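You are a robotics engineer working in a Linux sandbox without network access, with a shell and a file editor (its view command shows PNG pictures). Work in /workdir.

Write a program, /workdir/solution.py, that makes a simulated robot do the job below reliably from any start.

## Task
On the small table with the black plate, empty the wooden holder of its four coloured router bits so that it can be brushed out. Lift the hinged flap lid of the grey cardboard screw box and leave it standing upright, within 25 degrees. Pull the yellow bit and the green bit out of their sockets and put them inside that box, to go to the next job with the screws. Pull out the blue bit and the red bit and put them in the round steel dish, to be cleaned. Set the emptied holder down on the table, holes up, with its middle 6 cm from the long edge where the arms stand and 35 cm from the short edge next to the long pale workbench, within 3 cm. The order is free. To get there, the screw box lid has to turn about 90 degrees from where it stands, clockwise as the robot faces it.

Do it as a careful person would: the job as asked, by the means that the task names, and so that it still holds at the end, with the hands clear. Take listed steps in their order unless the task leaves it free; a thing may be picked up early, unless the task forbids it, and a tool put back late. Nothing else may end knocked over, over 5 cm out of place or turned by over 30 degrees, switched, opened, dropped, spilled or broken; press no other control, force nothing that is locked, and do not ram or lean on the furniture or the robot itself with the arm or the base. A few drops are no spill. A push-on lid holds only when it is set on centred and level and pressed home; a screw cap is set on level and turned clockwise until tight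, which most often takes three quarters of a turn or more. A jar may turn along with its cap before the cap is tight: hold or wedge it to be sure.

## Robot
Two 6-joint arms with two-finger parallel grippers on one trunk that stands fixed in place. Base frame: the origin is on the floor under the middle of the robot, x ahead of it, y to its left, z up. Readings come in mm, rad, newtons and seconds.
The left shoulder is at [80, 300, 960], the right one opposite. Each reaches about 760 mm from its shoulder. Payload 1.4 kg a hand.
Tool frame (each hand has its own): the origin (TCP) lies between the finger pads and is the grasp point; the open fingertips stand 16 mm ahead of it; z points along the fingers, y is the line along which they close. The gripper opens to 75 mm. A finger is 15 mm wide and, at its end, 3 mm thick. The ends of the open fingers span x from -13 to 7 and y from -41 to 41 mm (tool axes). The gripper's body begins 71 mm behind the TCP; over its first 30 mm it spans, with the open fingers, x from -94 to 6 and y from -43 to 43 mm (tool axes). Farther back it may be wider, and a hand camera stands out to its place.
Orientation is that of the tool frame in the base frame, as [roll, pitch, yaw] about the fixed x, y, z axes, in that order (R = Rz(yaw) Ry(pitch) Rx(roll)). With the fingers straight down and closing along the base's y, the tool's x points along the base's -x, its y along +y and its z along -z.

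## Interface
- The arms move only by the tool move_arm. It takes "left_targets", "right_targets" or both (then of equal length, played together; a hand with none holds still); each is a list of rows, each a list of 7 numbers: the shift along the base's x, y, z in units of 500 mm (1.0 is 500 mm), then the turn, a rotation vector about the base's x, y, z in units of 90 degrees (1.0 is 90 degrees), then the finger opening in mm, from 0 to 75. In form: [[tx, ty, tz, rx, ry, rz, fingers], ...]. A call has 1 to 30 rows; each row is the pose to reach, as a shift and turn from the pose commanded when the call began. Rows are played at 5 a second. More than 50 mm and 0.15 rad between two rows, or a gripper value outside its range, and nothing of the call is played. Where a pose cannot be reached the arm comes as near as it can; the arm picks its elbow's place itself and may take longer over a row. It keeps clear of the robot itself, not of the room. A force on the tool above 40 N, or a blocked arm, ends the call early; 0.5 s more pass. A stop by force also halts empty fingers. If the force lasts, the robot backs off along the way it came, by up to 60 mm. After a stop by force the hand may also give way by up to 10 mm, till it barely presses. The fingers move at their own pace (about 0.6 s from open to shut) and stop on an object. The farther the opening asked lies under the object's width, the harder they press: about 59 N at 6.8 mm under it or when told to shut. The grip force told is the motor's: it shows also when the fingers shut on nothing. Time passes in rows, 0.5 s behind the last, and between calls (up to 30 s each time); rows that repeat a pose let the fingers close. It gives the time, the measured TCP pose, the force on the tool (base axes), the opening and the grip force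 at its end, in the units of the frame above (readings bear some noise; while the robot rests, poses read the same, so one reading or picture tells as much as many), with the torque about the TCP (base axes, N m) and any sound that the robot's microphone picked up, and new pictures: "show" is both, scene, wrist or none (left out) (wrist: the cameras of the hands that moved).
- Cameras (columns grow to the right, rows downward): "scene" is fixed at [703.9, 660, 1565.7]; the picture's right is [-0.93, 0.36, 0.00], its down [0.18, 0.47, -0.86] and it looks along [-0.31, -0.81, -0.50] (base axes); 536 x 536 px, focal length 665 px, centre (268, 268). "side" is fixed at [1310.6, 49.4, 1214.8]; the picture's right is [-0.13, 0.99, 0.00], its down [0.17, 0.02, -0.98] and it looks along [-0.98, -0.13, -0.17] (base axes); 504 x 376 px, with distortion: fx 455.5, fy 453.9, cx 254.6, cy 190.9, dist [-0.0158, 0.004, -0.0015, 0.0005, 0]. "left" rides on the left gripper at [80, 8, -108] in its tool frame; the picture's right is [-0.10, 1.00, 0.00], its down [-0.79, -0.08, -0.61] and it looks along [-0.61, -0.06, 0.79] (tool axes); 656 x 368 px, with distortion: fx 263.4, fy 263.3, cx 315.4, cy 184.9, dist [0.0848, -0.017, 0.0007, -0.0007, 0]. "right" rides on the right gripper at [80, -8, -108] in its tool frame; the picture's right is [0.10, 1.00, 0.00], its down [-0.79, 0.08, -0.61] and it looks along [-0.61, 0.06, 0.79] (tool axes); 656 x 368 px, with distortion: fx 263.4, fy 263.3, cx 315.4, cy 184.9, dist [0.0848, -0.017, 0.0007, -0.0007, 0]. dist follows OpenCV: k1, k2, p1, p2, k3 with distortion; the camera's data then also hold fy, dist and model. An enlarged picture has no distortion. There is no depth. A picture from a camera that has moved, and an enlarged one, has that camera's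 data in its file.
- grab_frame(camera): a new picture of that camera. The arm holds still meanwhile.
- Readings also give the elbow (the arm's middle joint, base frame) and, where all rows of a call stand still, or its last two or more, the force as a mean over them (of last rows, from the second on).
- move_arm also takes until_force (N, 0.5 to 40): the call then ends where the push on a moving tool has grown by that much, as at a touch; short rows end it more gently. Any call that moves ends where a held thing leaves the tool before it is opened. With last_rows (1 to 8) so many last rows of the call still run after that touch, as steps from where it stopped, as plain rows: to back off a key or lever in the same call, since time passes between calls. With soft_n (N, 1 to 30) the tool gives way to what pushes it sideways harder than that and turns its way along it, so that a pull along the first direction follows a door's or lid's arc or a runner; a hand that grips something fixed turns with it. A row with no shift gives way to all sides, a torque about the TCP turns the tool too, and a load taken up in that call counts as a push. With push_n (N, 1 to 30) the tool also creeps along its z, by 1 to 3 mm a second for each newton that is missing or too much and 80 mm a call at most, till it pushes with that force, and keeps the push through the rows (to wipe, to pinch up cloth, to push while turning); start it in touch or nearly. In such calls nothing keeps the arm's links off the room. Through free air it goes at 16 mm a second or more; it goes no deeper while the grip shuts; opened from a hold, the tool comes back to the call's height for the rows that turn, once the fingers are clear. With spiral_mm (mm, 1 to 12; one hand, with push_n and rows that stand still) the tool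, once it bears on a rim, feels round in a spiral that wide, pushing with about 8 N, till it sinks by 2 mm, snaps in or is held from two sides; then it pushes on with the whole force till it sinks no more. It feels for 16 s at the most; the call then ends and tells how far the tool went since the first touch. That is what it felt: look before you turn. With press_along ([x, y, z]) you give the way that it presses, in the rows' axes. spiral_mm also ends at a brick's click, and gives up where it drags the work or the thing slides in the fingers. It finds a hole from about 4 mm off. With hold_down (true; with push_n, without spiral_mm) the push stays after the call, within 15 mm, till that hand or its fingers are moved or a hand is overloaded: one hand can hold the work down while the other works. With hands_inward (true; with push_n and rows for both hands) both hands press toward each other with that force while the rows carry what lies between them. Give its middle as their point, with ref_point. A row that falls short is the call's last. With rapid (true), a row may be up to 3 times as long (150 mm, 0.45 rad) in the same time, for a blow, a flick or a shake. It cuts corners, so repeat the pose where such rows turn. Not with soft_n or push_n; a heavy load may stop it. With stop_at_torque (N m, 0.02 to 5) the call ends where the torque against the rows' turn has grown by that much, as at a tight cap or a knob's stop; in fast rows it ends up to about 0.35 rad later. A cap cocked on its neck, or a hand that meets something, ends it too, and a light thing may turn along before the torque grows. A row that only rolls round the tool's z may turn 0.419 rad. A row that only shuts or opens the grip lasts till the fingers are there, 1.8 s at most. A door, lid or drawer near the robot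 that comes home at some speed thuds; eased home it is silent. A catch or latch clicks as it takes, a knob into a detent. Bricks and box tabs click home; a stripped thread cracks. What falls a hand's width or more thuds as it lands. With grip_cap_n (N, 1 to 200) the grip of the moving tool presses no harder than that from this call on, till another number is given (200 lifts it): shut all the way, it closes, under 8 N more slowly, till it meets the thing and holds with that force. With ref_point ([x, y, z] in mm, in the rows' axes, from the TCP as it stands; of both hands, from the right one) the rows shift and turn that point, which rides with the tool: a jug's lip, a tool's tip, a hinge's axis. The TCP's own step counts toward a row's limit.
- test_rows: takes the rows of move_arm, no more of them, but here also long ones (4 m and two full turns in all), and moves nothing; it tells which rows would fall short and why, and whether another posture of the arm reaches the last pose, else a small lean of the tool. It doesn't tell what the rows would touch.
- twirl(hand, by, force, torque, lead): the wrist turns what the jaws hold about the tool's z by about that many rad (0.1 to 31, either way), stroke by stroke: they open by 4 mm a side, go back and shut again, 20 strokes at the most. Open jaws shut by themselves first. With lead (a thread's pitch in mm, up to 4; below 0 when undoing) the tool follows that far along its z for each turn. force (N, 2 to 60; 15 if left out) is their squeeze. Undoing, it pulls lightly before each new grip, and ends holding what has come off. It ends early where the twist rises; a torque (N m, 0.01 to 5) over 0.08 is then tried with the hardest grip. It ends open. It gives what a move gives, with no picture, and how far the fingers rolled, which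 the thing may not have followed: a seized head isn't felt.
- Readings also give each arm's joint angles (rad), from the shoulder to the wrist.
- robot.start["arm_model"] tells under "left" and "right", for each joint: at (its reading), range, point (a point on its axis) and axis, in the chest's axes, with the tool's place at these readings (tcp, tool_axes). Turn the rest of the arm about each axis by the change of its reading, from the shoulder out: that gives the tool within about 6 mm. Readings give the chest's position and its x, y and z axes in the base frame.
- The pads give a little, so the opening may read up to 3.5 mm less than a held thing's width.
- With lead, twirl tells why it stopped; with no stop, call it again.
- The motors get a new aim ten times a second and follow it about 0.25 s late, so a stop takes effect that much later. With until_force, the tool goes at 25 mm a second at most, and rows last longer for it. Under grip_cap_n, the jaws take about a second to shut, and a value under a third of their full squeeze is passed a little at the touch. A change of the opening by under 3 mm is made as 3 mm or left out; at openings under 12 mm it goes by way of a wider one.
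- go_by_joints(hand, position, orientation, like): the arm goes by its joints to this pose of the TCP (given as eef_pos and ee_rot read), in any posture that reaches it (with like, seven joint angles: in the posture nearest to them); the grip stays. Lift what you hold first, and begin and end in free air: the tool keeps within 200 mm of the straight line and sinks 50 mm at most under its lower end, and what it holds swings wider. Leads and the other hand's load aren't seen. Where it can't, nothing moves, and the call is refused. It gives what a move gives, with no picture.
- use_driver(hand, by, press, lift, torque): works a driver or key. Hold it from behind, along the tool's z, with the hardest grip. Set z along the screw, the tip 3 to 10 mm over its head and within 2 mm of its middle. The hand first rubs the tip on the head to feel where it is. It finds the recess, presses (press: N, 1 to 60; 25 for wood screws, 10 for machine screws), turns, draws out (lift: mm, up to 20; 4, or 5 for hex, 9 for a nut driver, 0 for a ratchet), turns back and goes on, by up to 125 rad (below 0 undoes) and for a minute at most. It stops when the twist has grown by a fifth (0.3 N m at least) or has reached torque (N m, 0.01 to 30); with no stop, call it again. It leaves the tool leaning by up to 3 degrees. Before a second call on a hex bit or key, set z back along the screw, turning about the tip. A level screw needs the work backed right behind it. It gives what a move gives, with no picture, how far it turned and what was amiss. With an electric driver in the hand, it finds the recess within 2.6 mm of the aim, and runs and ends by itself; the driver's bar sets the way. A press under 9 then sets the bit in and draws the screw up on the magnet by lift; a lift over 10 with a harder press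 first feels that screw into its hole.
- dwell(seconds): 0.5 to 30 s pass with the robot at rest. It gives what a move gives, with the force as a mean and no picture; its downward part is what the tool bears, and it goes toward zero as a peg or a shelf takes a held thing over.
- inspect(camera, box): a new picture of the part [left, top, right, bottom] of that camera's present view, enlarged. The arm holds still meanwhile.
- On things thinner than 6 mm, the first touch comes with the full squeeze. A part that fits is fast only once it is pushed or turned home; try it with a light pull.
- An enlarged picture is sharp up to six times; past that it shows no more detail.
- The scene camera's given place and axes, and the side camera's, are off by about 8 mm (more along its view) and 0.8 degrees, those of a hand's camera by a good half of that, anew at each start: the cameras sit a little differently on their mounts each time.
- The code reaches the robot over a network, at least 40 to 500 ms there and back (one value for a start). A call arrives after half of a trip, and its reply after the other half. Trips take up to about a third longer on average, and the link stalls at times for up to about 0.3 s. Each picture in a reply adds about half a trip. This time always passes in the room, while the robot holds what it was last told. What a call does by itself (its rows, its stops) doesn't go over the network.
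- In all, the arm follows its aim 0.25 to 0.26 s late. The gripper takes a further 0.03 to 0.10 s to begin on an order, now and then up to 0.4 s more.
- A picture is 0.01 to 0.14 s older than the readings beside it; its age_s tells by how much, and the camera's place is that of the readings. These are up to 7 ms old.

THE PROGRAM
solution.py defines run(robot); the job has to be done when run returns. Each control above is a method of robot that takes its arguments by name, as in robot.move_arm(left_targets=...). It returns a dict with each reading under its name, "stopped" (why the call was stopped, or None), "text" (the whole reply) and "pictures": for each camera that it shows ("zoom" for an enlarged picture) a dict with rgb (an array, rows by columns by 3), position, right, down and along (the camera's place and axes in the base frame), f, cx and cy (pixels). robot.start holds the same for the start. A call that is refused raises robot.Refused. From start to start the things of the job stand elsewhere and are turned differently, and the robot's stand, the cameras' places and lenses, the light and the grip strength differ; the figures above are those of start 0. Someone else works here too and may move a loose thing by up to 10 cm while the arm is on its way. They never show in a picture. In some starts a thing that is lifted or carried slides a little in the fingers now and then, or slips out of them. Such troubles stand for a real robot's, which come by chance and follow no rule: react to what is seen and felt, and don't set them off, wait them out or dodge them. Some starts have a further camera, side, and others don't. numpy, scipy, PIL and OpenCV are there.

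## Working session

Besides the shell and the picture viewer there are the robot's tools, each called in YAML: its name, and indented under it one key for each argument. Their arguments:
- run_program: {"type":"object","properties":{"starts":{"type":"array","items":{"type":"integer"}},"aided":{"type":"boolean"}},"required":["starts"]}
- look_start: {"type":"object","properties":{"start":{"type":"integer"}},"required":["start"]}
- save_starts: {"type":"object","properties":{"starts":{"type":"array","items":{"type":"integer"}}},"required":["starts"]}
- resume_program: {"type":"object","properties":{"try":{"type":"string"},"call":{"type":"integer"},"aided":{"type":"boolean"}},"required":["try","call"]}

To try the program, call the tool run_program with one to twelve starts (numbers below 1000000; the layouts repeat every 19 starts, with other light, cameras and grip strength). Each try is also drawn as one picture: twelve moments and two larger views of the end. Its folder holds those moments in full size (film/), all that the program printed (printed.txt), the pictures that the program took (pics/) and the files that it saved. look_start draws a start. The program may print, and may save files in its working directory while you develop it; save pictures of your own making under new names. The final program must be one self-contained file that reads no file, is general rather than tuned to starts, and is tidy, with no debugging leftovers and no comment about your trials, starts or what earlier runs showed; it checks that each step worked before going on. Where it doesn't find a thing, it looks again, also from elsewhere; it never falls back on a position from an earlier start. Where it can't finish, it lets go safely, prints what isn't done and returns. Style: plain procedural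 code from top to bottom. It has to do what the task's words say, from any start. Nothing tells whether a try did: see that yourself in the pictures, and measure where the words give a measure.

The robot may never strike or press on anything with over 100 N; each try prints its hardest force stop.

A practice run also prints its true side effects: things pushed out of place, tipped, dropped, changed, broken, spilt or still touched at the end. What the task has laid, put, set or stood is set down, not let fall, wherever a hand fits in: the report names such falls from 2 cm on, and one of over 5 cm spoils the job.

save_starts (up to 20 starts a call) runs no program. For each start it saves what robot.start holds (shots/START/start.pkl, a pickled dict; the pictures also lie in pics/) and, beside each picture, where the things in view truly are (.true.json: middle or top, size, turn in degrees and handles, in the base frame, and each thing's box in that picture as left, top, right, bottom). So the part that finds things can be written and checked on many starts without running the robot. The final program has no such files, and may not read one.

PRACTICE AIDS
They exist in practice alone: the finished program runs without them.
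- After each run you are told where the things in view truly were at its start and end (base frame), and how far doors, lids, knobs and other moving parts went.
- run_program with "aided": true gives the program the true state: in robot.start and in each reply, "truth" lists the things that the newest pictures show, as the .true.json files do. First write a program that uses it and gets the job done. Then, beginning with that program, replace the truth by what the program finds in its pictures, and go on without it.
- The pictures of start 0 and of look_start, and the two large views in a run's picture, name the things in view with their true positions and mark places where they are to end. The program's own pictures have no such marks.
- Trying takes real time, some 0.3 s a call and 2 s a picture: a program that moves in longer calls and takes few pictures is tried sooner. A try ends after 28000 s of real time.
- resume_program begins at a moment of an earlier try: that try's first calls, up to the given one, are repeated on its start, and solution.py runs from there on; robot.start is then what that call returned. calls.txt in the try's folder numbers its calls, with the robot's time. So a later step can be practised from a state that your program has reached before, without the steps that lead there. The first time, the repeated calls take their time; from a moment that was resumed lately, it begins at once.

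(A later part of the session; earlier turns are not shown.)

run_program:
  starts: [20,21,23,24,25,26,29,30]
  aided: true

```text
start 20: the program ran to its end; ended at 222 s after 134 calls; force stops 0; side effects: none; picture: runs/014_start20/film.png
truly, at the start (base frame, mm): screw box lid middle [737.0, -249.0, 945.0], turned to -0.0 degrees (shut 0.0, open 150.0); cove router bit middle [489.0, -221.0, 914.0], turned -50.0 degrees; screw box middle [736.0, -241.0, 912.0], turned -171.0 degrees; flush trim router bit middle [489.0, -253.0, 922.0], turned -30.0 degrees; dovetail router bit middle [489.0, -189.0, 915.0], turned -70.0 degrees; steel parts dish middle [565.0, 20.0, 901.0], turned -40.0 degrees; straight router bit middle [489.0, -157.0, 918.0], turned -90.0 degrees; router bit holder middle [489.0, -205.0, 895.0], turned -90.0 degrees; router table front edge top [400.0, 0.0, 880.0], turned -90.0 degrees; front right middle plate screw middle [487.0, -47.0, 873.0], slid to -0.0 (shut 0.0, open 8.0); thick pine board middle [540.0, -660.0, 897.0], turned -87.0 degrees; cream driver bit middle [707.0, 133.0, 909.0], turned to -0.0 degrees (shut 0.0, open 360.0)
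truly, at the end (base frame, mm): screw box lid middle [745.0, -299.0, 993.0], turned to 89.5 degrees (shut 0.0, open 150.0); cove router bit middle [758.0, -212.0, 907.0], turned 18.0 degrees; screw box middle [736.0, -241.0, 912.0], turned -171.0 degrees; flush trim router bit middle [727.0, -210.0, 907.0], turned -108.0 degrees; dovetail router bit middle [585.0, 14.0, 892.0], turned -61.0 degrees; steel parts dish middle [565.0, 20.0, 901.0], turned -40.0 degrees; straight router bit middle [589.0, 39.0, 892.0], turned -135.0 degrees; router bit holder middle [420.0, 0.0, 895.0], turned -75.0 degrees; router table front edge top [400.0, 0.0, 880.0], turned -90.0 degrees
truly, parts that move: screw box lid turns from 0 (shut) to 150 (open) degrees: -0 at the start, -0 to 89.5 on the way, 89.5 at the end; front right middle plate screw slides from 0 (shut) to 8 (open) mm: -0 at the start, -0 to -0 on the way, -0 at the end; cream driver bit turns from 0 (shut) to 360 (open) degrees: -0 at the start, -0 to -0 on the way, -0 at the end; front left corner plate screw slides from 0 (shut) to 8 (open) mm: -0 at the start, -0 to -0 on the way, -0 at the end; front left middle plate screw slides from 0 (shut) to 8 (open) mm: -0 at the start, -0 to -0 on the way, -0 at the end; right side plate screw slides from 0 (shut) to 8 (open) mm: -0 at the start, -0 to -0 on the way, -0 at the end; back right corner plate screw slides from 0 (shut) to 8 (open) mm: -0 at the start, -0 to -0 on the way, -0 at the end; back right middle plate screw slides from 0 (shut) to 8 (open) mm: -0 at the start, -0 to -0 on the way, -0 at the end
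all done

start 21: the program ran to its end; ended at 189 s after 129 calls; force stops 0; side effects: none; picture: runs/014_start21/film.png
truly, at the start (base frame, mm): screw box lid middle [647.0, -206.0, 945.0], turned to -0.0 degrees (shut 0.0, open 150.0); cove router bit middle [489.0, -121.0, 914.0], turned -50.0 degrees; screw box middle [640.0, -202.0, 912.0], turned -120.0 degrees; flush trim router bit middle [489.0, -153.0, 922.0], turned -30.0 degrees; dovetail router bit middle [489.0, -89.0, 915.0], turned -70.0 degrees; steel parts dish middle [628.0, 36.0, 901.0], turned 2.0 degrees; straight router bit middle [489.0, -57.0, 918.0], turned -90.0 degrees; router bit holder middle [489.0, -105.0, 895.0], turned -90.0 degrees; router table front edge top [400.0, 100.0, 880.0], turned -90.0 degrees; thick pine board middle [540.0, -560.0, 897.0], turned -87.0 degrees; front right middle plate screw middle [487.0, 53.0, 873.0], slid to -0.0 (shut 0.0, open 8.0); pencil middle [635.0, -600.0, 884.0], turned -86.0 degrees; cream driver bit middle [707.0, 233.0, 909.0], turned to -0.0 degrees (shut 0.0, open 360.0); grey rag middle [767.0, -517.0, 908.0], its own corners [[732.0, -454.0, 885.0], [831.0, -526.0, 887.0], [672.0, -630.0, 915.0], [804.0, -493.0, 944.0]], 20% lying open
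truly, at the end (base frame, mm): screw box lid middle [692.0, -232.0, 993.0], turned to 91.4 degrees (shut 0.0, open 150.0); cove router bit middle [647.0, -196.0, 912.0], turned -49.0 degrees; screw box middle [640.0, -202.0, 912.0], turned -120.0 degrees; flush trim router bit middle [642.0, -191.0, 900.0], turned 34.0 degrees; dovetail router bit middle [638.0, 35.0, 892.0], turned -107.0 degrees; steel parts dish middle [629.0, 36.0, 901.0], turned 2.0 degrees; straight router bit middle [643.0, 57.0, 892.0], turned 53.0 degrees; router bit holder middle [418.0, 100.0, 895.0], turned -110.0 degrees; router table front edge top [400.0, 100.0, 880.0], turned -90.0 degrees; front right corner plate screw middle [487.0, -43.0, 873.0], slid to -0.0 (shut 0.0, open 8.0); thick pine board middle [540.0, -560.0, 897.0], turned -87.0 degrees; front right middle plate screw middle [487.0, 53.0, 873.0], slid to -0.0 (shut 0.0, open 8.0); pencil middle [635.0, -600.0, 884.0], turned -86.0 degrees
truly, parts that move: screw box lid turns from 0 (shut) to 150 (open) degrees: -0 at the start, -0 to 91.4 on the way, 91.4 at the end; front right middle plate screw slides from 0 (shut) to 8 (open) mm: -0 at the start, -0 to -0 on the way, -0 at the end; cream driver bit turns from 0 (shut) to 360 (open) degrees: -0 at the start, -0 to -0 on the way, -0 at the end; back right corner plate screw slides from 0 (shut) to 8 (open) mm: -0 at the start, -0 to -0 on the way, -0 at the end; right side plate screw slides from 0 (shut) to 8 (open) mm: -0 at the start, -0 to -0 on the way, -0 at the end; cream driver trigger slides from 0 (shut) to 8 (open) mm: -0 at the start, -0 to -0 on the way, -0 at the end; cream driver direction switch slides from -4 (shut) to 4 (open) mm: -4 at the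 start, -4 to -4 on the way, -4 at the end; front left middle plate screw slides from 0 (shut) to 8 (open) mm: -0 at the start, -0 to -0 on the way, -0 at the end
all done

start 23: the program ran to its end; ended at 199 s after 132 calls; force stops 0; side effects: none; picture: runs/014_start23/film.png
truly, at the start (base frame, mm): screw box lid middle [688.0, -133.0, 945.0], turned to -0.0 degrees (shut 0.0, open 150.0); cove router bit middle [489.0, -121.0, 914.0], turned -50.0 degrees; screw box middle [680.0, -136.0, 912.0], turned -71.0 degrees; flush trim router bit middle [489.0, -153.0, 922.0], turned -30.0 degrees; dovetail router bit middle [489.0, -89.0, 915.0], turned -70.0 degrees; steel parts dish middle [650.0, 3.0, 901.0], turned 88.0 degrees; straight router bit middle [489.0, -57.0, 918.0], turned -90.0 degrees; router bit holder middle [489.0, -105.0, 895.0], turned -90.0 degrees; router table front edge top [400.0, 100.0, 880.0], turned -90.0 degrees; front left corner plate screw middle [488.0, 245.0, 873.0], slid to -0.0 (shut 0.0, open 8.0); thick pine board middle [540.0, -560.0, 897.0], turned -87.0 degrees; cream driver bit middle [707.0, 233.0, 909.0], turned to -0.0 degrees (shut 0.0, open 360.0); grey rag middle [767.0, -517.0, 908.0], its own corners [[732.0, -454.0, 885.0], [831.0, -526.0, 887.0], [672.0, -630.0, 915.0], [804.0, -493.0, 944.0]], 20% lying open
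truly, at the end (base frame, mm): screw box lid middle [735.0, -117.0, 993.0], turned to 90.0 degrees (shut 0.0, open 150.0); cove router bit middle [695.0, -126.0, 912.0], turned -163.0 degrees; screw box middle [680.0, -136.0, 912.0], turned -71.0 degrees; flush trim router bit middle [680.0, -128.0, 900.0], turned 78.0 degrees; dovetail router bit middle [668.0, -10.0, 892.0], turned 147.0 degrees; steel parts dish middle [650.0, 3.0, 901.0], turned 88.0 degrees; straight router bit middle [659.0, 35.0, 891.0], turned -109.0 degrees; router bit holder middle [418.0, 99.0, 895.0], turned -109.0 degrees; router table front edge top [400.0, 100.0, 880.0], turned -90.0 degrees; front left corner plate screw middle [488.0, 245.0, 873.0], slid to -0.0 (shut 0.0, open 8.0); front right corner plate screw middle [487.0, -43.0, 873.0], slid to -0.0 (shut 0.0, open 8.0); thick pine board middle [540.0, -560.0, 897.0], turned -87.0 degrees; front right middle plate screw middle [487.0, 53.0, 873.0], slid to -0.0 (shut 0.0, open 8.0); right side plate screw middle [600.0, -43.0, 873.0], slid to -0.0 (shut 0.0, open 8.0)
truly, parts that move: screw box lid turns from 0 (shut) to 150 (open) degrees: -0 at the start, -0 to 90 on the way, 90 at the end; front left corner plate screw slides from 0 (shut) to 8 (open) mm: -0 at the start, -0 to -0 on the way, -0 at the end; cream driver bit turns from 0 (shut) to 360 (open) degrees: -0 at the start, -0 to -0 on the way, -0 at the end; right side plate screw slides from 0 (shut) to 8 (open) mm: -0 at the start, -0 to -0 on the way, -0 at the end; back right corner plate screw slides from 0 (shut) to 8 (open) mm: -0 at the start, -0 to -0 on the way, -0 at the end; back left corner plate screw slides from 0 (shut) to 8 (open) mm: 3 at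 the start, 3 to 3 on the way, 3 at the end; front left middle plate screw slides from 0 (shut) to 8 (open) mm: -0 at the start, -0 to -0 on the way, -0 at the end; left side plate screw slides from 0 (shut) to 8 (open) mm: -0 at the start, -0 to -0 on the way, -0 at the end
all done

start 24: the program ran to its end; ended at 213 s after 136 calls; force stops 0; side effects: none; picture: runs/014_start24/film.png
truly, at the start (base frame, mm): screw box lid middle [636.0, -183.0, 945.0], turned to -0.0 degrees (shut 0.0, open 150.0); cove router bit middle [489.0, -121.0, 914.0], turned -50.0 degrees; screw box middle [628.0, -185.0, 912.0], turned -76.0 degrees; flush trim router bit middle [489.0, -153.0, 922.0], turned -30.0 degrees; dovetail router bit middle [489.0, -89.0, 915.0], turned -70.0 degrees; steel parts dish middle [626.0, 74.0, 901.0], turned 28.0 degrees; straight router bit middle [489.0, -57.0, 918.0], turned -90.0 degrees; router bit holder middle [489.0, -105.0, 895.0], turned -90.0 degrees; router table front edge top [400.0, 100.0, 880.0], turned -90.0 degrees; thick pine board middle [540.0, -560.0, 897.0], turned -87.0 degrees; pencil middle [635.0, -600.0, 884.0], turned -86.0 degrees; cream driver bit middle [707.0, 233.0, 909.0], turned to -0.0 degrees (shut 0.0, open 360.0); grey rag middle [767.0, -517.0, 908.0], its own corners [[732.0, -454.0, 885.0], [831.0, -526.0, 887.0], [672.0, -630.0, 915.0], [804.0, -493.0, 944.0]], 20% lying open
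truly, at the end (base frame, mm): screw box lid middle [686.0, -171.0, 993.0], turned to 91.0 degrees (shut 0.0, open 150.0); cove router bit middle [627.0, -198.0, 906.0], turned 65.0 degrees; screw box middle [628.0, -185.0, 912.0], turned -76.0 degrees; flush trim router bit middle [627.0, -174.0, 901.0], turned 73.0 degrees; dovetail router bit middle [625.0, 74.0, 892.0], turned -54.0 degrees; steel parts dish middle [626.0, 74.0, 901.0], turned 28.0 degrees; straight router bit middle [660.0, 74.0, 892.0], turned 1.0 degrees; router bit holder middle [416.0, 96.0, 895.0], turned -110.0 degrees; router table front edge top [400.0, 100.0, 880.0], turned -90.0 degrees; front right corner plate screw middle [487.0, -43.0, 873.0], slid to -0.0 (shut 0.0, open 8.0); thick pine board middle [540.0, -560.0, 897.0], turned -87.0 degrees; front right middle plate screw middle [487.0, 53.0, 873.0], slid to -0.0 (shut 0.0, open 8.0); left side plate screw middle [599.0, 245.0, 873.0], slid to -0.0 (shut 0.0, open 8.0); pencil middle [635.0, -600.0, 884.0], turned -86.0 degrees
truly, parts that move: screw box lid turns from 0 (shut) to 150 (open) degrees: -0 at the start, -0 to 91 on the way, 91 at the end; cream driver bit turns from 0 (shut) to 360 (open) degrees: -0 at the start, -0 to -0 on the way, -0 at the end; front left middle plate screw slides from 0 (shut) to 8 (open) mm: -0 at the start, -0 to -0 on the way, -0 at the end; front right middle plate screw slides from 0 (shut) to 8 (open) mm: -0 at the start, -0 to -0 on the way, -0 at the end; right side plate screw slides from 0 (shut) to 8 (open) mm: -0 at the start, -0 to -0 on the way, -0 at the end; cream driver trigger slides from 0 (shut) to 8 (open) mm: -0 at the start, -0 to -0 on the way, -0 at the end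; cream driver direction switch slides from -4 (shut) to 4 (open) mm: -4 at the start, -4 to -4 on the way, -4 at the end; front left corner plate screw slides from 0 (shut) to 8 (open) mm: -0 at the start, -0 to -0 on the way, -0 at the end
all done

start 25: the program ran to its end; ended at 209 s after 137 calls; force stops 0; side effects: none; picture: runs/014_start25/film.png
truly, at the start (base frame, mm): screw box lid middle [642.0, -175.0, 945.0], turned to -0.0 degrees (shut 0.0, open 150.0); cove router bit middle [489.0, -121.0, 914.0], turned -50.0 degrees; screw box middle [633.0, -175.0, 912.0], turned -90.0 degrees; flush trim router bit middle [489.0, -153.0, 922.0], turned -30.0 degrees; dovetail router bit middle [489.0, -89.0, 915.0], turned -70.0 degrees; steel parts dish middle [565.0, 87.0, 901.0], turned 106.0 degrees; straight router bit middle [489.0, -57.0, 918.0], turned -90.0 degrees; router bit holder middle [489.0, -105.0, 895.0], turned -90.0 degrees; router table front edge top [400.0, 100.0, 880.0], turned -90.0 degrees; front left middle plate screw middle [488.0, 149.0, 873.0], slid to -0.0 (shut 0.0, open 8.0); thick pine board middle [540.0, -560.0, 897.0], turned -87.0 degrees; front right middle plate screw middle [487.0, 53.0, 873.0], slid to -0.0 (shut 0.0, open 8.0); pencil middle [635.0, -600.0, 884.0], turned -86.0 degrees; cream driver bit middle [707.0, 233.0, 909.0], turned to -0.0 degrees (shut 0.0, open 360.0); back left corner plate screw middle [711.0, 244.0, 876.0], slid to 3.0 (shut 0.0, open 8.0); grey rag middle [767.0, -517.0, 908.0], its own corners [[732.0, -454.0, 885.0], [831.0, -526.0, 887.0], [672.0, -630.0, 915.0], [804.0, -493.0, 944.0]], 20% lying open
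truly, at the end (base frame, mm): screw box lid middle [693.0, -175.0, 993.0], turned to 91.8 degrees (shut 0.0, open 150.0); cove router bit middle [627.0, -190.0, 905.0], turned 56.0 degrees; screw box middle [633.0, -175.0, 912.0], turned -90.0 degrees; flush trim router bit middle [634.0, -165.0, 901.0], turned 56.0 degrees; dovetail router bit middle [598.0, 109.0, 897.0], turned -131.0 degrees; steel parts dish middle [565.0, 87.0, 901.0], turned 106.0 degrees; straight router bit middle [577.0, 89.0, 892.0], turned -93.0 degrees; router bit holder middle [419.0, 98.0, 895.0], turned -90.0 degrees; router table front edge top [400.0, 100.0, 880.0], turned -90.0 degrees; front left middle plate screw middle [488.0, 149.0, 873.0], slid to -0.0 (shut 0.0, open 8.0); front right corner plate screw middle [487.0, -43.0, 873.0], slid to -0.0 (shut 0.0, open 8.0); thick pine board middle [540.0, -560.0, 897.0], turned -87.0 degrees; front right middle plate screw middle [487.0, 53.0, 873.0], slid to -0.0 (shut 0.0, open 8.0); right side plate screw middle [600.0, -43.0, 873.0], slid to -0.0 (shut 0.0, open 8.0); pencil middle [635.0, -600.0, 884.0], turned -86.0 degrees
truly, parts that move: screw box lid turns from 0 (shut) to 150 (open) degrees: -0 at the start, -0 to 91.8 on the way, 91.8 at the end; front left middle plate screw slides from 0 (shut) to 8 (open) mm: -0 at the start, -0 to -0 on the way, -0 at the end; front right middle plate screw slides from 0 (shut) to 8 (open) mm: -0 at the start, -0 to -0 on the way, -0 at the end; cream driver bit turns from 0 (shut) to 360 (open) degrees: -0 at the start, -0 to -0 on the way, -0 at the end; back left corner plate screw slides from 0 (shut) to 8 (open) mm: 3 at the start, 3 to 3 on the way, 3 at the end; right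 side plate screw slides from 0 (shut) to 8 (open) mm: -0 at the start, -0 to -0 on the way, -0 at the end; back right middle plate screw slides from 0 (shut) to 8 (open) mm: -0 at the start, -0 to -0 on the way, -0 at the end; cream driver trigger slides from 0 (shut) to 8 (open) mm: -0 at the start, -0 to -0 on the way, -0 at the end
all done

start 26: the program ran to its end; ended at 206 s after 124 calls; force stops 0; side effects: none; picture: runs/014_start26/film.png
truly, at the start (base frame, mm): screw box lid middle [603.0, -135.0, 945.0], turned to -0.0 degrees (shut 0.0, open 150.0); cove router bit middle [489.0, -121.0, 914.0], turned -50.0 degrees; screw box middle [605.0, -143.0, 912.0], turned 15.0 degrees; flush trim router bit middle [489.0, -153.0, 922.0], turned -30.0 degrees; dovetail router bit middle [489.0, -89.0, 915.0], turned -70.0 degrees; steel parts dish middle [603.0, 74.0, 901.0], turned 81.0 degrees; straight router bit middle [489.0, -57.0, 918.0], turned -90.0 degrees; router bit holder middle [489.0, -105.0, 895.0], turned -90.0 degrees; router table front edge top [400.0, 100.0, 880.0], turned -90.0 degrees; thick pine board middle [540.0, -560.0, 897.0], turned -87.0 degrees; cream driver bit middle [707.0, 233.0, 909.0], turned to -0.0 degrees (shut 0.0, open 360.0)
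truly, at the end (base frame, mm): screw box lid middle [589.0, -85.0, 993.0], turned to 92.4 degrees (shut 0.0, open 150.0); cove router bit middle [616.0, -130.0, 911.0], turned -86.0 degrees; screw box middle [605.0, -143.0, 912.0], turned 15.0 degrees; flush trim router bit middle [632.0, -148.0, 901.0], turned -155.0 degrees; dovetail router bit middle [632.0, 94.0, 892.0], turned 34.0 degrees; steel parts dish middle [604.0, 74.0, 901.0], turned 81.0 degrees; straight router bit middle [615.0, 68.0, 892.0], turned 3.0 degrees; router bit holder middle [418.0, 99.0, 895.0], turned -70.0 degrees; router table front edge top [400.0, 100.0, 880.0], turned -90.0 degrees; front right corner plate screw middle [487.0, -43.0, 873.0], slid to -0.0 (shut 0.0, open 8.0); thick pine board middle [540.0, -560.0, 897.0], turned -87.0 degrees; front right middle plate screw middle [487.0, 53.0, 873.0], slid to -0.0 (shut 0.0, open 8.0); right side plate screw middle [600.0, -43.0, 873.0], slid to -0.0 (shut 0.0, open 8.0)
truly, parts that move: screw box lid turns from 0 (shut) to 150 (open) degrees: -0 at the start, -0 to 92.4 on the way, 92.4 at the end; cream driver bit turns from 0 (shut) to 360 (open) degrees: -0 at the start, -0 to -0 on the way, -0 at the end; front left middle plate screw slides from 0 (shut) to 8 (open) mm: -0 at the start, -0 to -0 on the way, -0 at the end; front right middle plate screw slides from 0 (shut) to 8 (open) mm: -0 at the start, -0 to -0 on the way, -0 at the end; right side plate screw slides from 0 (shut) to 8 (open) mm: -0 at the start, -0 to -0 on the way, -0 at the end; back right corner plate screw slides from 0 (shut) to 8 (open) mm: -0 at the start, -0 to -0 on the way, -0 at the end; back left middle plate screw slides from 0 (shut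) to 8 (open) mm: -0 at the start, -0 to -0 on the way, -0 at the end; cream driver trigger slides from 0 (shut) to 8 (open) mm: -0 at the start, -0 to -0 on the way, -0 at the end
all done

start 29: the program ran to its end; ended at 249 s after 135 calls; force stops 0; side effects: none; picture: runs/014_start29/film.png
truly, at the start (base frame, mm): screw box lid middle [688.0, -252.0, 945.0], turned to -0.0 degrees (shut 0.0, open 150.0); cove router bit middle [489.0, -221.0, 914.0], turned -50.0 degrees; screw box middle [683.0, -245.0, 912.0], turned -145.0 degrees; flush trim router bit middle [489.0, -253.0, 922.0], turned -30.0 degrees; dovetail router bit middle [489.0, -189.0, 915.0], turned -70.0 degrees; steel parts dish middle [650.0, -21.0, 901.0], turned 84.0 degrees; straight router bit middle [489.0, -157.0, 918.0], turned -90.0 degrees; router bit holder middle [489.0, -205.0, 895.0], turned -90.0 degrees; router table front edge top [400.0, 0.0, 880.0], turned -90.0 degrees; front left middle plate screw middle [488.0, 49.0, 873.0], slid to -0.0 (shut 0.0, open 8.0); front right middle plate screw middle [487.0, -47.0, 873.0], slid to -0.0 (shut 0.0, open 8.0); thick pine board middle [540.0, -660.0, 897.0], turned -87.0 degrees; cream driver bit middle [707.0, 133.0, 909.0], turned to -0.0 degrees (shut 0.0, open 360.0)
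truly, at the end (base frame, mm): screw box lid middle [717.0, -294.0, 993.0], turned to 91.6 degrees (shut 0.0, open 150.0); cove router bit middle [689.0, -248.0, 912.0], turned -128.0 degrees; screw box middle [683.0, -245.0, 912.0], turned -145.0 degrees; flush trim router bit middle [693.0, -240.0, 901.0], turned -2.0 degrees; dovetail router bit middle [665.0, -16.0, 892.0], turned 59.0 degrees; steel parts dish middle [651.0, -20.0, 901.0], turned 84.0 degrees; straight router bit middle [670.0, 7.0, 892.0], turned -111.0 degrees; router bit holder middle [418.0, 2.0, 895.0], turned -74.0 degrees; router table front edge top [400.0, 0.0, 880.0], turned -90.0 degrees; front left middle plate screw middle [488.0, 49.0, 873.0], slid to -0.0 (shut 0.0, open 8.0); right side plate screw middle [600.0, -143.0, 873.0], slid to -0.0 (shut 0.0, open 8.0)
truly, parts that move: screw box lid turns from 0 (shut) to 150 (open) degrees: -0 at the start, -0 to 91.6 on the way, 91.6 at the end; front left middle plate screw slides from 0 (shut) to 8 (open) mm: -0 at the start, -0 to -0 on the way, -0 at the end; front right middle plate screw slides from 0 (shut) to 8 (open) mm: -0 at the start, -0 to -0 on the way, -0 at the end; cream driver bit turns from 0 (shut) to 360 (open) degrees: -0 at the start, -0 to -0 on the way, -0 at the end; front left corner plate screw slides from 0 (shut) to 8 (open) mm: -0 at the start, -0 to -0 on the way, -0 at the end; right side plate screw slides from 0 (shut) to 8 (open) mm: -0 at the start, -0 to -0 on the way, -0 at the end; back right corner plate screw slides from 0 (shut) to 8 (open) mm: -0 at the start, -0 to -0 on the way, -0 at the end; cream driver trigger slides from 0 (shut) to 8 (open) mm: -0 at the start, -0 to -0 on the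 way, -0 at the end
all done

start 30: the program ran to its end; ended at 205 s after 136 calls; force stops 0; side effects: none; picture: runs/014_start30/film.png
truly, at the start (base frame, mm): screw box lid middle [616.0, -129.0, 945.0], turned to -0.0 degrees (shut 0.0, open 150.0); cove router bit middle [489.0, -121.0, 914.0], turned -50.0 degrees; screw box middle [617.0, -137.0, 912.0], turned 5.0 degrees; flush trim router bit middle [489.0, -153.0, 922.0], turned -30.0 degrees; dovetail router bit middle [489.0, -89.0, 915.0], turned -70.0 degrees; steel parts dish middle [636.0, 59.0, 901.0], turned -48.0 degrees; straight router bit middle [489.0, -57.0, 918.0], turned -90.0 degrees; router bit holder middle [489.0, -105.0, 895.0], turned -90.0 degrees; router table front edge top [400.0, 100.0, 880.0], turned -90.0 degrees; thick pine board middle [540.0, -560.0, 897.0], turned -87.0 degrees; front right middle plate screw middle [487.0, 53.0, 873.0], slid to -0.0 (shut 0.0, open 8.0); cream driver bit middle [707.0, 233.0, 909.0], turned to -0.0 degrees (shut 0.0, open 360.0); grey rag middle [767.0, -517.0, 908.0], its own corners [[732.0, -454.0, 885.0], [831.0, -526.0, 887.0], [672.0, -630.0, 915.0], [804.0, -493.0, 944.0]], 20% lying open
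truly, at the end (base frame, mm): screw box lid middle [612.0, -79.0, 993.0], turned to 89.4 degrees (shut 0.0, open 150.0); cove router bit middle [623.0, -136.0, 905.0], turned -3.0 degrees; screw box middle [617.0, -137.0, 912.0], turned 5.0 degrees; flush trim router bit middle [646.0, -152.0, 900.0], turned -169.0 degrees; dovetail router bit middle [639.0, 60.0, 892.0], turned -60.0 degrees; steel parts dish middle [636.0, 59.0, 901.0], turned -47.0 degrees; straight router bit middle [671.0, 54.0, 892.0], turned -6.0 degrees; router bit holder middle [420.0, 98.0, 895.0], turned -110.0 degrees; router table front edge top [400.0, 100.0, 880.0], turned -90.0 degrees; front right corner plate screw middle [487.0, -43.0, 873.0], slid to -0.0 (shut 0.0, open 8.0); thick pine board middle [540.0, -560.0, 897.0], turned -87.0 degrees; front right middle plate screw middle [487.0, 53.0, 873.0], slid to -0.0 (shut 0.0, open 8.0); left side plate screw middle [599.0, 245.0, 873.0], slid to -0.0 (shut 0.0, open 8.0); right side plate screw middle [600.0, -43.0, 873.0], slid to -0.0 (shut 0.0, open 8.0)
truly, parts that move: screw box lid turns from 0 (shut) to 150 (open) degrees: -0 at the start, -0 to 89.4 on the way, 89.4 at the end; front right middle plate screw slides from 0 (shut) to 8 (open) mm: -0 at the start, -0 to -0 on the way, -0 at the end; cream driver bit turns from 0 (shut) to 360 (open) degrees: -0 at the start, -0 to -0 on the way, -0 at the end; right side plate screw slides from 0 (shut) to 8 (open) mm: -0 at the start, -0 to -0 on the way, -0 at the end; back right corner plate screw slides from 0 (shut) to 8 (open) mm: -0 at the start, -0 to -0 on the way, -0 at the end; front left corner plate screw slides from 0 (shut) to 8 (open) mm: -0 at the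 start, -0 to -0 on the way, -0 at the end; front left middle plate screw slides from 0 (shut) to 8 (open) mm: -0 at the start, -0 to -0 on the way, -0 at the end; left side plate screw slides from 0 (shut) to 8 (open) mm: -0 at the start, -0 to -0 on the way, -0 at the end
all done
```

```bash
cd /workdir && ls && wc -l src/*.py dev.py && cat build.sh && python ev.py 014 160 | head -120
```

```text
build.sh
dev.py
devlib.py
ev.py
exp1.py
exp2.py
exp3.py
fing.py
kin.py
kin0.py
lg.sh
meas.py
meas2.py
meas3.py
mont.py
o1.txt
o2.txt
ov.py
pics
rect.py
reg.pkl
runs
shots
solution.py
src
src_v2
src_v3
start0
sub.py
summ.py
t1.py
t10.py
t11.py
t12.py
t13.py
t14.py
t15.py
t16.py
t17.py
t18.py
t19.py
t2.py
t20.py
t21.py
t22.py
t23.py
t24.py
t3.py
t4.py
t5.py
t6.py
t7.py
t8.py
t9.py
t_kin.py
tv.py
  141 src/a_geom.py
  264 src/b_shapes.py
  331 src/c_vision.py
  179 src/d_motion.py
  245 src/e_plan.py
  278 src/f_look.py
  311 src/g_job.py
   69 dev.py
 1818 total
#!/bin/bash
cd /workdir
if [ "$1" = final ]; then cat src/*.py > solution.py; else cat src/*.py dev.py > solution.py; fi
python -m py_compile solution.py && rm -rf __pycache__
014_start20 #14 ?holder; #45 find_grip blue [11.5 0. 8. ] [0. 0. 0.]
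014_start21 #44 ?box
014_start23 #11 find_in box f544 True; #16 ?box; #27 ?holder
014_start24 #21 ?holder
014_start25 #22 ?holder
014_start26 
014_start29 #69 ?holder
014_start30 
```

```bash
cd /workdir && cat src/a_geom.py src/b_shapes.py
```

```text
"""Empties the router bit holder into the screw box and the steel dish, then sets it aside.

Places are in mm in the table's frame: the origin is the corner of its top nearest to the arms
and to the pale workbench, x points away from the arms, y to the left and z up. Every picture
is matched to the known shapes of the table and the things on it, which tells where they are
and where the camera, and with it the hand, truly is.
"""
import itertools

import cv2
import numpy as np
from scipy.optimize import least_squares
from scipy.spatial import ConvexHull
from scipy.spatial.transform import Rotation

RANDOM = np.random.default_rng(0)
UP = np.array([0.0, 0.0, 1.0])
SIDE = {"right": -1, "left": 1}
JOINT_LOW = np.array([-2.583, -1.536, 0.58, -1.536, 0.035, -2.059])
JOINT_HIGH = np.array([3.019, 2.059, 3.054, 1.536, 3.107, 2.059])

TABLE = np.array([450.0, 700.0])
HOLDER_GOAL = np.array([60.0, 350.0])
LID_LENGTH, BOX_HEIGHT, SCREW_LEVEL = 98.0, 64.0, 15.0
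UPRIGHT = np.pi / 2
DISH_FLOOR, DISH_HEIGHT = 4.0, 41.0
SOCKET_FLOOR, HOLDER_HEIGHT = 6.0, 30.0
BIT_MIDDLE = np.array([0.0, 0.0, 35.0])
# A bit's head as (height over its foot, radius), the height to grip it at, its place along the
# holder and its goal.
BITS = {
    "red": {"head": [(40, 8), (65, 8)], "grip": 50, "socket": 48, "goal": "dish"},
    "blue": {"head": [(40, 6), (58, 10.5)], "grip": 54, "socket": 16, "goal": "dish"},
    "green": {"head": [(40, 6.4), (72, 6.4)], "grip": 55, "socket": -48, "goal": "box"},
    "yellow": {"head": [(40, 13.7), (52, 11.5), (57, 5)], "grip": 44, "socket": -16, "goal": "box"},
}


class Trouble(Exception):
    """A step could not be done."""


# ---------------------------------------------------------------- frames and kinematics

def frame(place=(0, 0, 0), turn=(0, 0, 0)):
    """The 4 x 4 frames with these origins and rotation vectors."""
    place, turn = np.broadcast_arrays(np.asarray(place, float), np.asarray(turn, float))
    result = np.zeros(place.shape[:-1] + (4, 4))
    matrices = Rotation.from_rotvec(turn.reshape(-1, 3).copy()).as_matrix()
    result[..., :3, :3] = matrices.reshape(place.shape + (3,))
    result[..., :3, 3] = place
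    result[..., 3, 3] = 1
    return result


def apply(pose, points):
    return np.asarray(points, float) @ np.swapaxes(pose[..., :3, :3], -1, -2) + (
        pose[..., None, :3, 3] if np.ndim(points) > 1 else pose[..., :3, 3])


def shifted(pose, shift):
    return frame(shift) @ pose


def placed(pose, point, target):
    """The pose, shifted so that its own point lies at the target."""
    return shifted(pose, target - apply(pose, point))


def turn_between(start, end):
    change = end[..., :3, :3] @ np.swapaxes(start[..., :3, :3], -1, -2)
    return Rotation.from_matrix(change.reshape(-1, 3, 3)).as_rotvec().reshape(change.shape[:-1])


def blend(start, end, shares):
    """Poses on the straight way from start to end."""
    shares = np.asarray(shares, float)[:, None]
    poses = frame(turn=shares * turn_between(start, end)) @ start
    poses[:, :3, 3] = start[:3, 3] + shares * (end[:3, 3] - start[:3, 3])
    return poses


def unit(vectors):
    return vectors / np.maximum(np.linalg.norm(vectors, axis=-1, keepdims=True), 1e-9)


def level(angle):
    return np.stack([np.cos(angle), np.sin(angle), np.zeros_like(angle)], -1)


def grid(*axes):
    return np.array(list(itertools.product(*axes)), float)


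def forward(hand, joints):
    """The tool's pose in the base frame, and points that stand for the wrist and the forearm."""
    side, joints = SIDE[hand], np.asarray(joints, float)
    out, across = level(-side * joints[..., 0]), level(np.pi / 2 - side * joints[..., 0])
    upper, fore, wrist = np.moveaxis(np.cumsum(joints[..., 1:4], -1), -1, 0)[..., None]

    def link(angle):
        return np.sin(angle) * out + np.cos(angle) * UP

    elbow = np.array([60, 300 * side, 960]) + 20 * out + 264 * link(upper)
    knuckle = elbow + 245 * link(fore) + 60 * link(fore - np.pi / 2)
    swing, roll = side * (joints[..., 4:5] - np.pi / 2), -side * joints[..., 5:6]
    z = np.cos(swing) * link(wrist) + np.sin(swing) * across
    x = np.cos(roll) * link(wrist + np.pi / 2) + np.sin(roll) * np.cross(z, link(wrist + np.pi / 2))
    pose = frame(knuckle + 74 * link(wrist) + 44 * x + 166.3 * z)
    pose[..., :3, :3] = np.stack([x, np.cross(z, x), z], -1)
    limb = [74 * link(wrist) - length * link(wrist + np.pi / 2) for length in (55, 28, 0)]
    limb += [37 * link(wrist)] + [-length * link(fore) for length in range(0, 200, 35)]
    return pose, knuckle[..., None, :] + np.stack(limb, -2)


def inverse(hand, pose):
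    """The joint angles for a pose in the base frame; out of reach, the elbow comes out straight."""
    side, x, z = SIDE[hand], pose[..., :3, 0], pose[..., :3, 2]
    wrist = pose[..., :3, 3] - 44 * x - 166.3 * z - np.array([60, 300 * side, 960])
    bearing = np.arctan2(wrist[..., 1], wrist[..., 0])
    out = level(bearing)
    pitch = np.arctan2((z * out).sum(-1), -z[..., 2])
    swing = np.arcsin(np.clip((z * level(bearing + np.pi / 2)).sum(-1), -1, 1))
    unrolled = -np.cos(pitch)[..., None] * out - np.sin(pitch)[..., None] * UP
    roll = np.arctan2((x * np.cross(z, unrolled)).sum(-1), (x * unrolled).sum(-1))
    ahead = np.hypot(wrist[..., 0], wrist[..., 1]) - 74 * np.sin(pitch) - 20
    above = wrist[..., 2] + 74 * np.cos(pitch)
    span, upper, fore = np.hypot(ahead, above), 264, np.hypot(245, 60)
    bend = np.arccos(np.clip((span ** 2 - upper ** 2 - fore ** 2) / (2 * upper * fore), -1, 1))
    lift = np.arctan2(ahead, above) - np.arctan2(fore * np.sin(bend), upper + fore * np.cos(bend))
    elbow = bend + np.arctan2(60, 245)
    return np.stack([-side * bearing, lift, elbow, np.pi - pitch - lift - elbow,
                     np.pi / 2 + side * swing, -side * roll], -1)


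def attitude(bearing, pitch, swing=0.0, roll=0.0):
    """The tool pointing down, pitched out towards a bearing, swung to the left and rolled."""
    axis = np.eye(3)
    turns = [np.multiply.outer(angle, axis[index]) for angle, index in
             ((bearing, 2), (np.pi - np.asarray(pitch), 1), (-np.asarray(swing), 0), (roll, 2))]
    return frame(turn=turns[0]) @ frame(turn=turns[1]) @ frame(turn=turns[2]) @ frame(turn=turns[3])


# ---------------------------------------------------------------- shapes

def solid(corners):
    """A convex solid: its corners and the planes that bound it."""
    hull = ConvexHull(np.asarray(corners, float))
    return hull.points[hull.vertices], np.unique(hull.equations.round(4), axis=0)


def block(xs, ys, zs):
    return solid(grid(xs, ys, zs))


def moved(pose, solids):
    return [(apply(pose, corners), planes @ np.linalg.inv(pose)) for corners, planes in solids]


def ring(radius, height, middle=(0, 0), count=12):
    """The corners of a closed ring; the last is the first again."""
    return radius * level(np.linspace(0, 2 * np.pi, count + 1)) + np.array([*middle, height])


def lathe(profile):
    return solid(np.concatenate([ring(radius, height)[1:] for height, radius in profile]))


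def rectangle(xs, ys, z):
    return [(xs[i], ys[j], z) for i, j in ((0, 0), (1, 0), (1, 1), (0, 1), (0, 0))]


def strokes(lines, spacing):
    """Points along polylines, each with the line's direction, as rows of six numbers."""
    rows = []
    for line in lines:
        line = np.asarray(line, float)
        for start, end in zip(line, line[1:]):
            count = max(1, round(np.linalg.norm(end - start) / spacing))
            points = start + (np.arange(count)[:, None] + 0.5) / count * (end - start)
            rows.append(np.hstack([points, np.tile(unit(end - start), (count, 1))]))
    return np.concatenate(rows)


def circle(radius, height, middle=(0, 0), count=12):
    angles = np.linspace(0, 2 * np.pi, count, endpoint=False)
    return np.hstack([radius * level(angles) + [*middle, height], level(angles + np.pi / 2)])


def shape(edges, solids, patches, profiles=()):
    """What is known of a rigid part: edges, solids, coloured spots and turned profiles."""
    return {"edges": np.concatenate(edges), "solids": solids, "profiles": profiles,
            "patches": {colour: np.asarray(spots, float) for colour, spots in patches.items()}}


def table_shape():
    tracks = [[(450, y - 13.5, 0), (85, y - 13.5, 0), (85, y + 13.5, 0), (450, y + 13.5, 0)]
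              for y in (129.6, 569)]
    edges = [strokes([rectangle((-3, TABLE[0]), (-2, TABLE[1] + 1), 0)], 14), strokes(tracks, 24),
             strokes([rectangle((112.6, 367.6), (190.3, 509), 0)], 8)]
    black = grid((140, 190, 290, 340), np.linspace(205, 495, 7), [0])
    pale = np.concatenate([grid((25, 95, 385, 425), np.linspace(170, 530, 6), [0]),
                           grid(np.linspace(40, 400, 6), (30, 172, 528, 670), [0])])
    return shape(edges, [], {"black": black, "pale": pale})


def box_shape():
    """The box has its open front towards +x and its hinge along the top of its -x end."""
    flank = [(-57.5, 0), (57.5, 0), (57.5, 33), (41, BOX_HEIGHT), (-57.5, BOX_HEIGHT), (-57.5, 0)]
    lines = [[(x, y, z) for x, z in flank] for y in (-40.5, 40.5)]
    lines += [[(x, -40.5, z), (x, 40.5, z)] for x, z in flank[:3] + flank[4:5]]
    lines += [[(-56, y, z), (39, y, z)] for y in (-40.6, 40.6) for z in (13.3, 18)]
    solids = [solid([(x, y * side, z) for x, z in flank for y in (39, 40.5)]) for side in (-1, 1)]
    solids += [block((-57.5, -56), (-40, 40), (0, BOX_HEIGHT)), block((56, 57.5), (-40, 40), (0, 33)),
               block((-57, 57), (-40, 40), (0, SCREW_LEVEL))]
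    grey = np.concatenate([grid((-45, -10, 25), (-40.7, 40.7), (7, 56)),
                           grid([-57.7], (-20, 20), (10, 54))])
    screws = grid((-35, -5, 20, 45), (-24, 0, 24), [SCREW_LEVEL + 1])
    return shape([strokes(lines, 6)], solids, {"grey": grey, "black": screws})


def lid_shape():
    """The lid runs from its hinge along +x, printed side up."""
    rim = [(0, -40), (94.5, -40), (98, -20), (98, -12), (93.5, -7), (92, 0), (93.5, 7), (98, 12),
           (98, 40), (0, 40)]
    badge = [(3.5, -20), (9.5, -28), (21, -28), (27, -20), (21, -12.3), (9.5, -12.3), (3.5, -20)]
    lines = [[(x, y, 1) for x, y in rim], [(x, y, 1.3) for x, y in badge]]
    lines += [rectangle((42, 72), (-21, 21), z) for z in (-0.3, 1.3)]
    lines += [[(x, -10, 1.3), (x, 15, 1.3)] for x in (18, 21.5)]
    ink = [(7, -20, 1.3), (15, -26, 1.3), (15, -14, 1.3), (24, -20, 1.3), (20, -4, 1.3), (20, 8, 1.3)]
    grey = grid((34, 57, 86), (-31, 31), (-0.3, 1.3))
    return shape([strokes(lines, 5)], [block((0, LID_LENGTH), (-40, 40), (0, 1))],
                 {"ink": ink, "grey": grey})


def holder_shape():
    """The holder lies along its y."""
    lines = [rectangle((-22, 22), (-70, 70), z) for z in (0, HOLDER_HEIGHT)]
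    lines += [[(x, y, 0), (x, y, HOLDER_HEIGHT)] for x in (-22, 22) for y in (-70, 70)]
    holes = [circle(7.5, HOLDER_HEIGHT + 0.2, (0, bit["socket"]), 8) for bit in BITS.values()]
    along = np.linspace(-64, 64, 5)
    wood = np.concatenate([grid((-15, 15), along, [HOLDER_HEIGHT + 0.3]),
                           grid((-22.3, 22.3), along, [15]), grid((-11, 11), (-70.3, 70.3), [15])])
    return shape([strokes(lines, 6)] + holes, [block((-22, 22), (-70, 70), (0, HOLDER_HEIGHT))],
                 {"wood": wood})


def dish_shape():
    foot, brim = ring(51, 0), ring(73.5, 40.5)
    walls = [solid([corner * scale for corner in (foot[i], foot[i + 1], brim[i], brim[i + 1])
                    for scale in (np.ones(3), np.array([0.98, 0.98, 1]))]) for i in range(12)]
    edges = [circle(71.7, DISH_HEIGHT, count=72), circle(50, DISH_FLOOR, count=18)]
    return shape(edges, walls, {}, [[(10, 57.5), (38, 71.3)]])


def bit_shape(colour):
    """A bit stands along its z."""
    head = BITS[colour]["head"]
    shank = [(0, 6), (head[0][0], 6)]
    heights = np.linspace(head[0][0] + 4, head[-1][0] - 4, 3)
    spots = np.concatenate([ring(np.interp(z, *zip(*head)) + 0.3, z, count=6)[1:] for z in heights])
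    edges = [circle(radius + 0.2, height) for height, radius in (shank[0], head[0], head[-1])]
    return shape(edges, [lathe(shank), lathe(head)], {colour: spots}, [shank, head])


SHAPES = {"table": table_shape(), "box": box_shape(), "lid": lid_shape(), "holder": holder_shape(),
          "dish": dish_shape(), **{colour: bit_shape(colour) for colour in BITS}}
# The drill on the table's far corner, and what lies on the pale workbench.
CLUTTER = [block((310, 480), (450, 730), (0, 95)), block((-50, 700), (-600, -230), (0, 90))]
# A finger's plate as (z, x of its slanting edge, thickness) in the tool's frame.
FINGER = np.array([(16, -4.5, 2), (-13, -29.5, 7), (-27, -45, 13), (-42, -65, 20), (-54, -94, 25.5),
                   (-70, -94, 25.5)])


def finger_edges(gap):
    """The outlines that the hand's camera sees of the fingers."""
    outer = [(6.5, 1.8, 15.3), (6.5, 3.5, 8), (6.5, 7.2, -13), (6.5, 11.1, -22), (6.5, 18.5, -40)]
    inner = [(6.5, 0, 15.3), (-5, 0, 15.3), (-14, 0, 6), (-26.9, 0, -13), (-35.9, 0, -27)]
    return strokes([[(x, side * (gap / 2 + y), z) for x, y, z in line]
                    for line in (outer, inner) for side in (-1, 1)], 2)


def hand_solids(gap):
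    solids = [block((-94, 8), (-46, 46), (-92, -61))]
    for side, (near, far) in itertools.product((-1, 1), zip(FINGER, FINGER[1:])):
        solids.append(solid([(x, side * (gap / 2 + y), z) for z, slant, thick in (near, far)
                             for x in (slant, 6.5) for y in (0, thick)]))
    return solids


def hand_balls(gap):
    """Balls (x, y, z, radius) that fill the hand and its camera, too close for a wall to pass."""
    balls, z = [], 15.0
    while z > -70:
        slant, thick = (np.interp(-z, -FINGER[:, 0], FINGER[:, column]) for column in (1, 2))
        radius = min(thick / 2, 4.5)
        xs = np.linspace(slant + radius, 6.5 - radius, int((6.5 - slant) / (8 + radius)) + 2)
        balls += [(x, side * (gap / 2 + y), z, radius)
                  for x in xs for y in {radius, thick - radius} for side in (-1, 1)]
        z -= 1.5 * radius + 1
    balls += [(x, y, -78, 13) for x in np.linspace(-83, -5, 6) for y in np.linspace(-32, 32, 5)]
    balls += [(-44, 0, -110, 34), (-44, 0, -140, 34), (-84, 0, -100, 20), (86, 0, -120, 24)]
    balls += [(x, 0, -123, 14) for x in range(-5, 75, 13)]
    return np.array(balls, float)


def load_balls(name, grip):
    """Balls that fill a bit or the holder, which has this pose in the tool's frame."""
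    if name == "holder":
        balls = grid((-17, -6, 6, 17), np.linspace(-65, 65, 14), (5, HOLDER_HEIGHT - 5), [5])
    else:
        heights, radii = np.array(BITS[name]["head"]).T
        rims = [(z, 6) for z in range(3, 40, 6)]
        rims += [(z, np.interp(z, heights, radii)) for z in np.linspace(heights[0] + 2, heights[-1] - 3, 6)]
        points = np.concatenate([ring(radius - 3, z, count=6)[1:] for z, radius in rims])
        balls = np.pad(points, [(0, 0), (0, 1)], constant_values=3)
    return np.hstack([apply(grip, balls[:, :3]), balls[:, 3:]])


def parts(world, name, place=None):
    """The rigid parts of a thing as (shape's name, pose); a place is x, y, heading and more."""
    if name == "table":
        return [("table", np.eye(4))]
    place = world["places"][name] if place is None else place
    pose = frame([place[0], place[1], 0], place[2] * UP)
    if name == "box":
        return [("box", pose), ("lid", pose @ frame([-57.5, 0, BOX_HEIGHT], [0, -place[3], 0]))]
    if name == "holder":
        return [("holder", pose)] + [(colour, pose @ frame([0, BITS[colour]["socket"], SOCKET_FLOOR]))
                                     for colour in world["socketed"]]
    if name in BITS:
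        return [(name, pose @ frame(place[3] * UP, [0, place[4], 0]) @ frame(-BIT_MIDDLE))]
    return [(name, pose)]


def obstacles(world, without=()):
    """The solids of all things whose places are known, but for the parts named."""
    return [body for name in world["places"] for part, pose in parts(world, name)
            if part not in without for body in moved(pose, SHAPES[part]["solids"])]


def pose_of(world, name):
    """The pose of a thing or of a part of one."""
    return dict(piece for thing in ["table", *world["places"]] for piece in parts(world, thing))[name]


def without(world, names):
    return {**world, "places": {name: place for name, place in world["places"].items() if name not in names}}


def over(world, name, points):
    """Which points lie over the dish's floor, the box's floor or the holder."""
    x, y, _ = np.abs(apply(np.linalg.inv(pose_of(world, name)), points)).T
    if name == "dish":
        return np.hypot(x, y) < 64
    return (x < 56) & (y < 39) if name == "box" else (x < 22) & (y < 70)


def ground(world, points):
    """The height at which something would lie at these points."""
    heights = np.zeros(len(points))
    for name, place in world["places"].items():
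        if name == "box":
            heights[over(world, name, points)] = SCREW_LEVEL if place[3] > 0.6 else BOX_HEIGHT + 1
        elif name not in BITS:
            heights[over(world, name, points)] = DISH_FLOOR if name == "dish" else HOLDER_HEIGHT
    return heights


def lowest(poses, balls):
    """For each pose, how far over the table the balls stay."""
    return (poses[..., 2, :3] @ balls[:, :3].T + poses[..., 2, 3:] - balls[:, 3]).min(-1)


def distances(points, radii, solids, enough):
    """The distance from each ball to the nearest solid, up to what is enough."""
    axes = np.moveaxis(points, -1, 0).astype(np.float32, order="C")
    radii = np.broadcast_to(radii.astype(np.float32), axes.shape[1:])
    gaps, reaches = np.full(radii.shape, enough, np.float32), radii + np.float32(enough)
    for corners, planes in solids:
        low, high = np.float32([corners.min(0), corners.max(0)])
        near = axes[2] - reaches < high[2]
        for axis in (0, 1):
            near &= (axes[axis] + reaches > low[axis]) & (axes[axis] - reaches < high[axis])
        if near.any():
            close = points[near]
            beyond = (planes[:, :3] @ close.T + planes[:, 3:]).max(0)
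            outside = np.linalg.norm(close - close.clip(low, high), axis=1)
            beyond = np.where(beyond > 0, np.maximum(beyond, outside), beyond)
            gaps[near] = np.minimum(gaps[near], beyond - radii[near])
    return gaps


def hidden(points, eye, solids):
    """Which points a solid hides from the eye."""
    rays = unit(eye - points)
    starts, lengths = points + rays, np.linalg.norm(eye - points, axis=1)
    result = np.zeros(len(points), bool)
    for _, planes in solids:
        height, slope = planes[:, :3] @ starts.T + planes[:, 3:], planes[:, :3] @ rays.T
        crossing = -height / np.where(np.abs(slope) < 1e-9, 1e-9, slope)
        enter = np.where(slope < 0, crossing, 0).max(0).clip(0)
        leave = np.minimum(np.where(slope < 0, np.inf, crossing).min(0), lengths - 25)
        result |= leave > enter + 0.3
    return result
```

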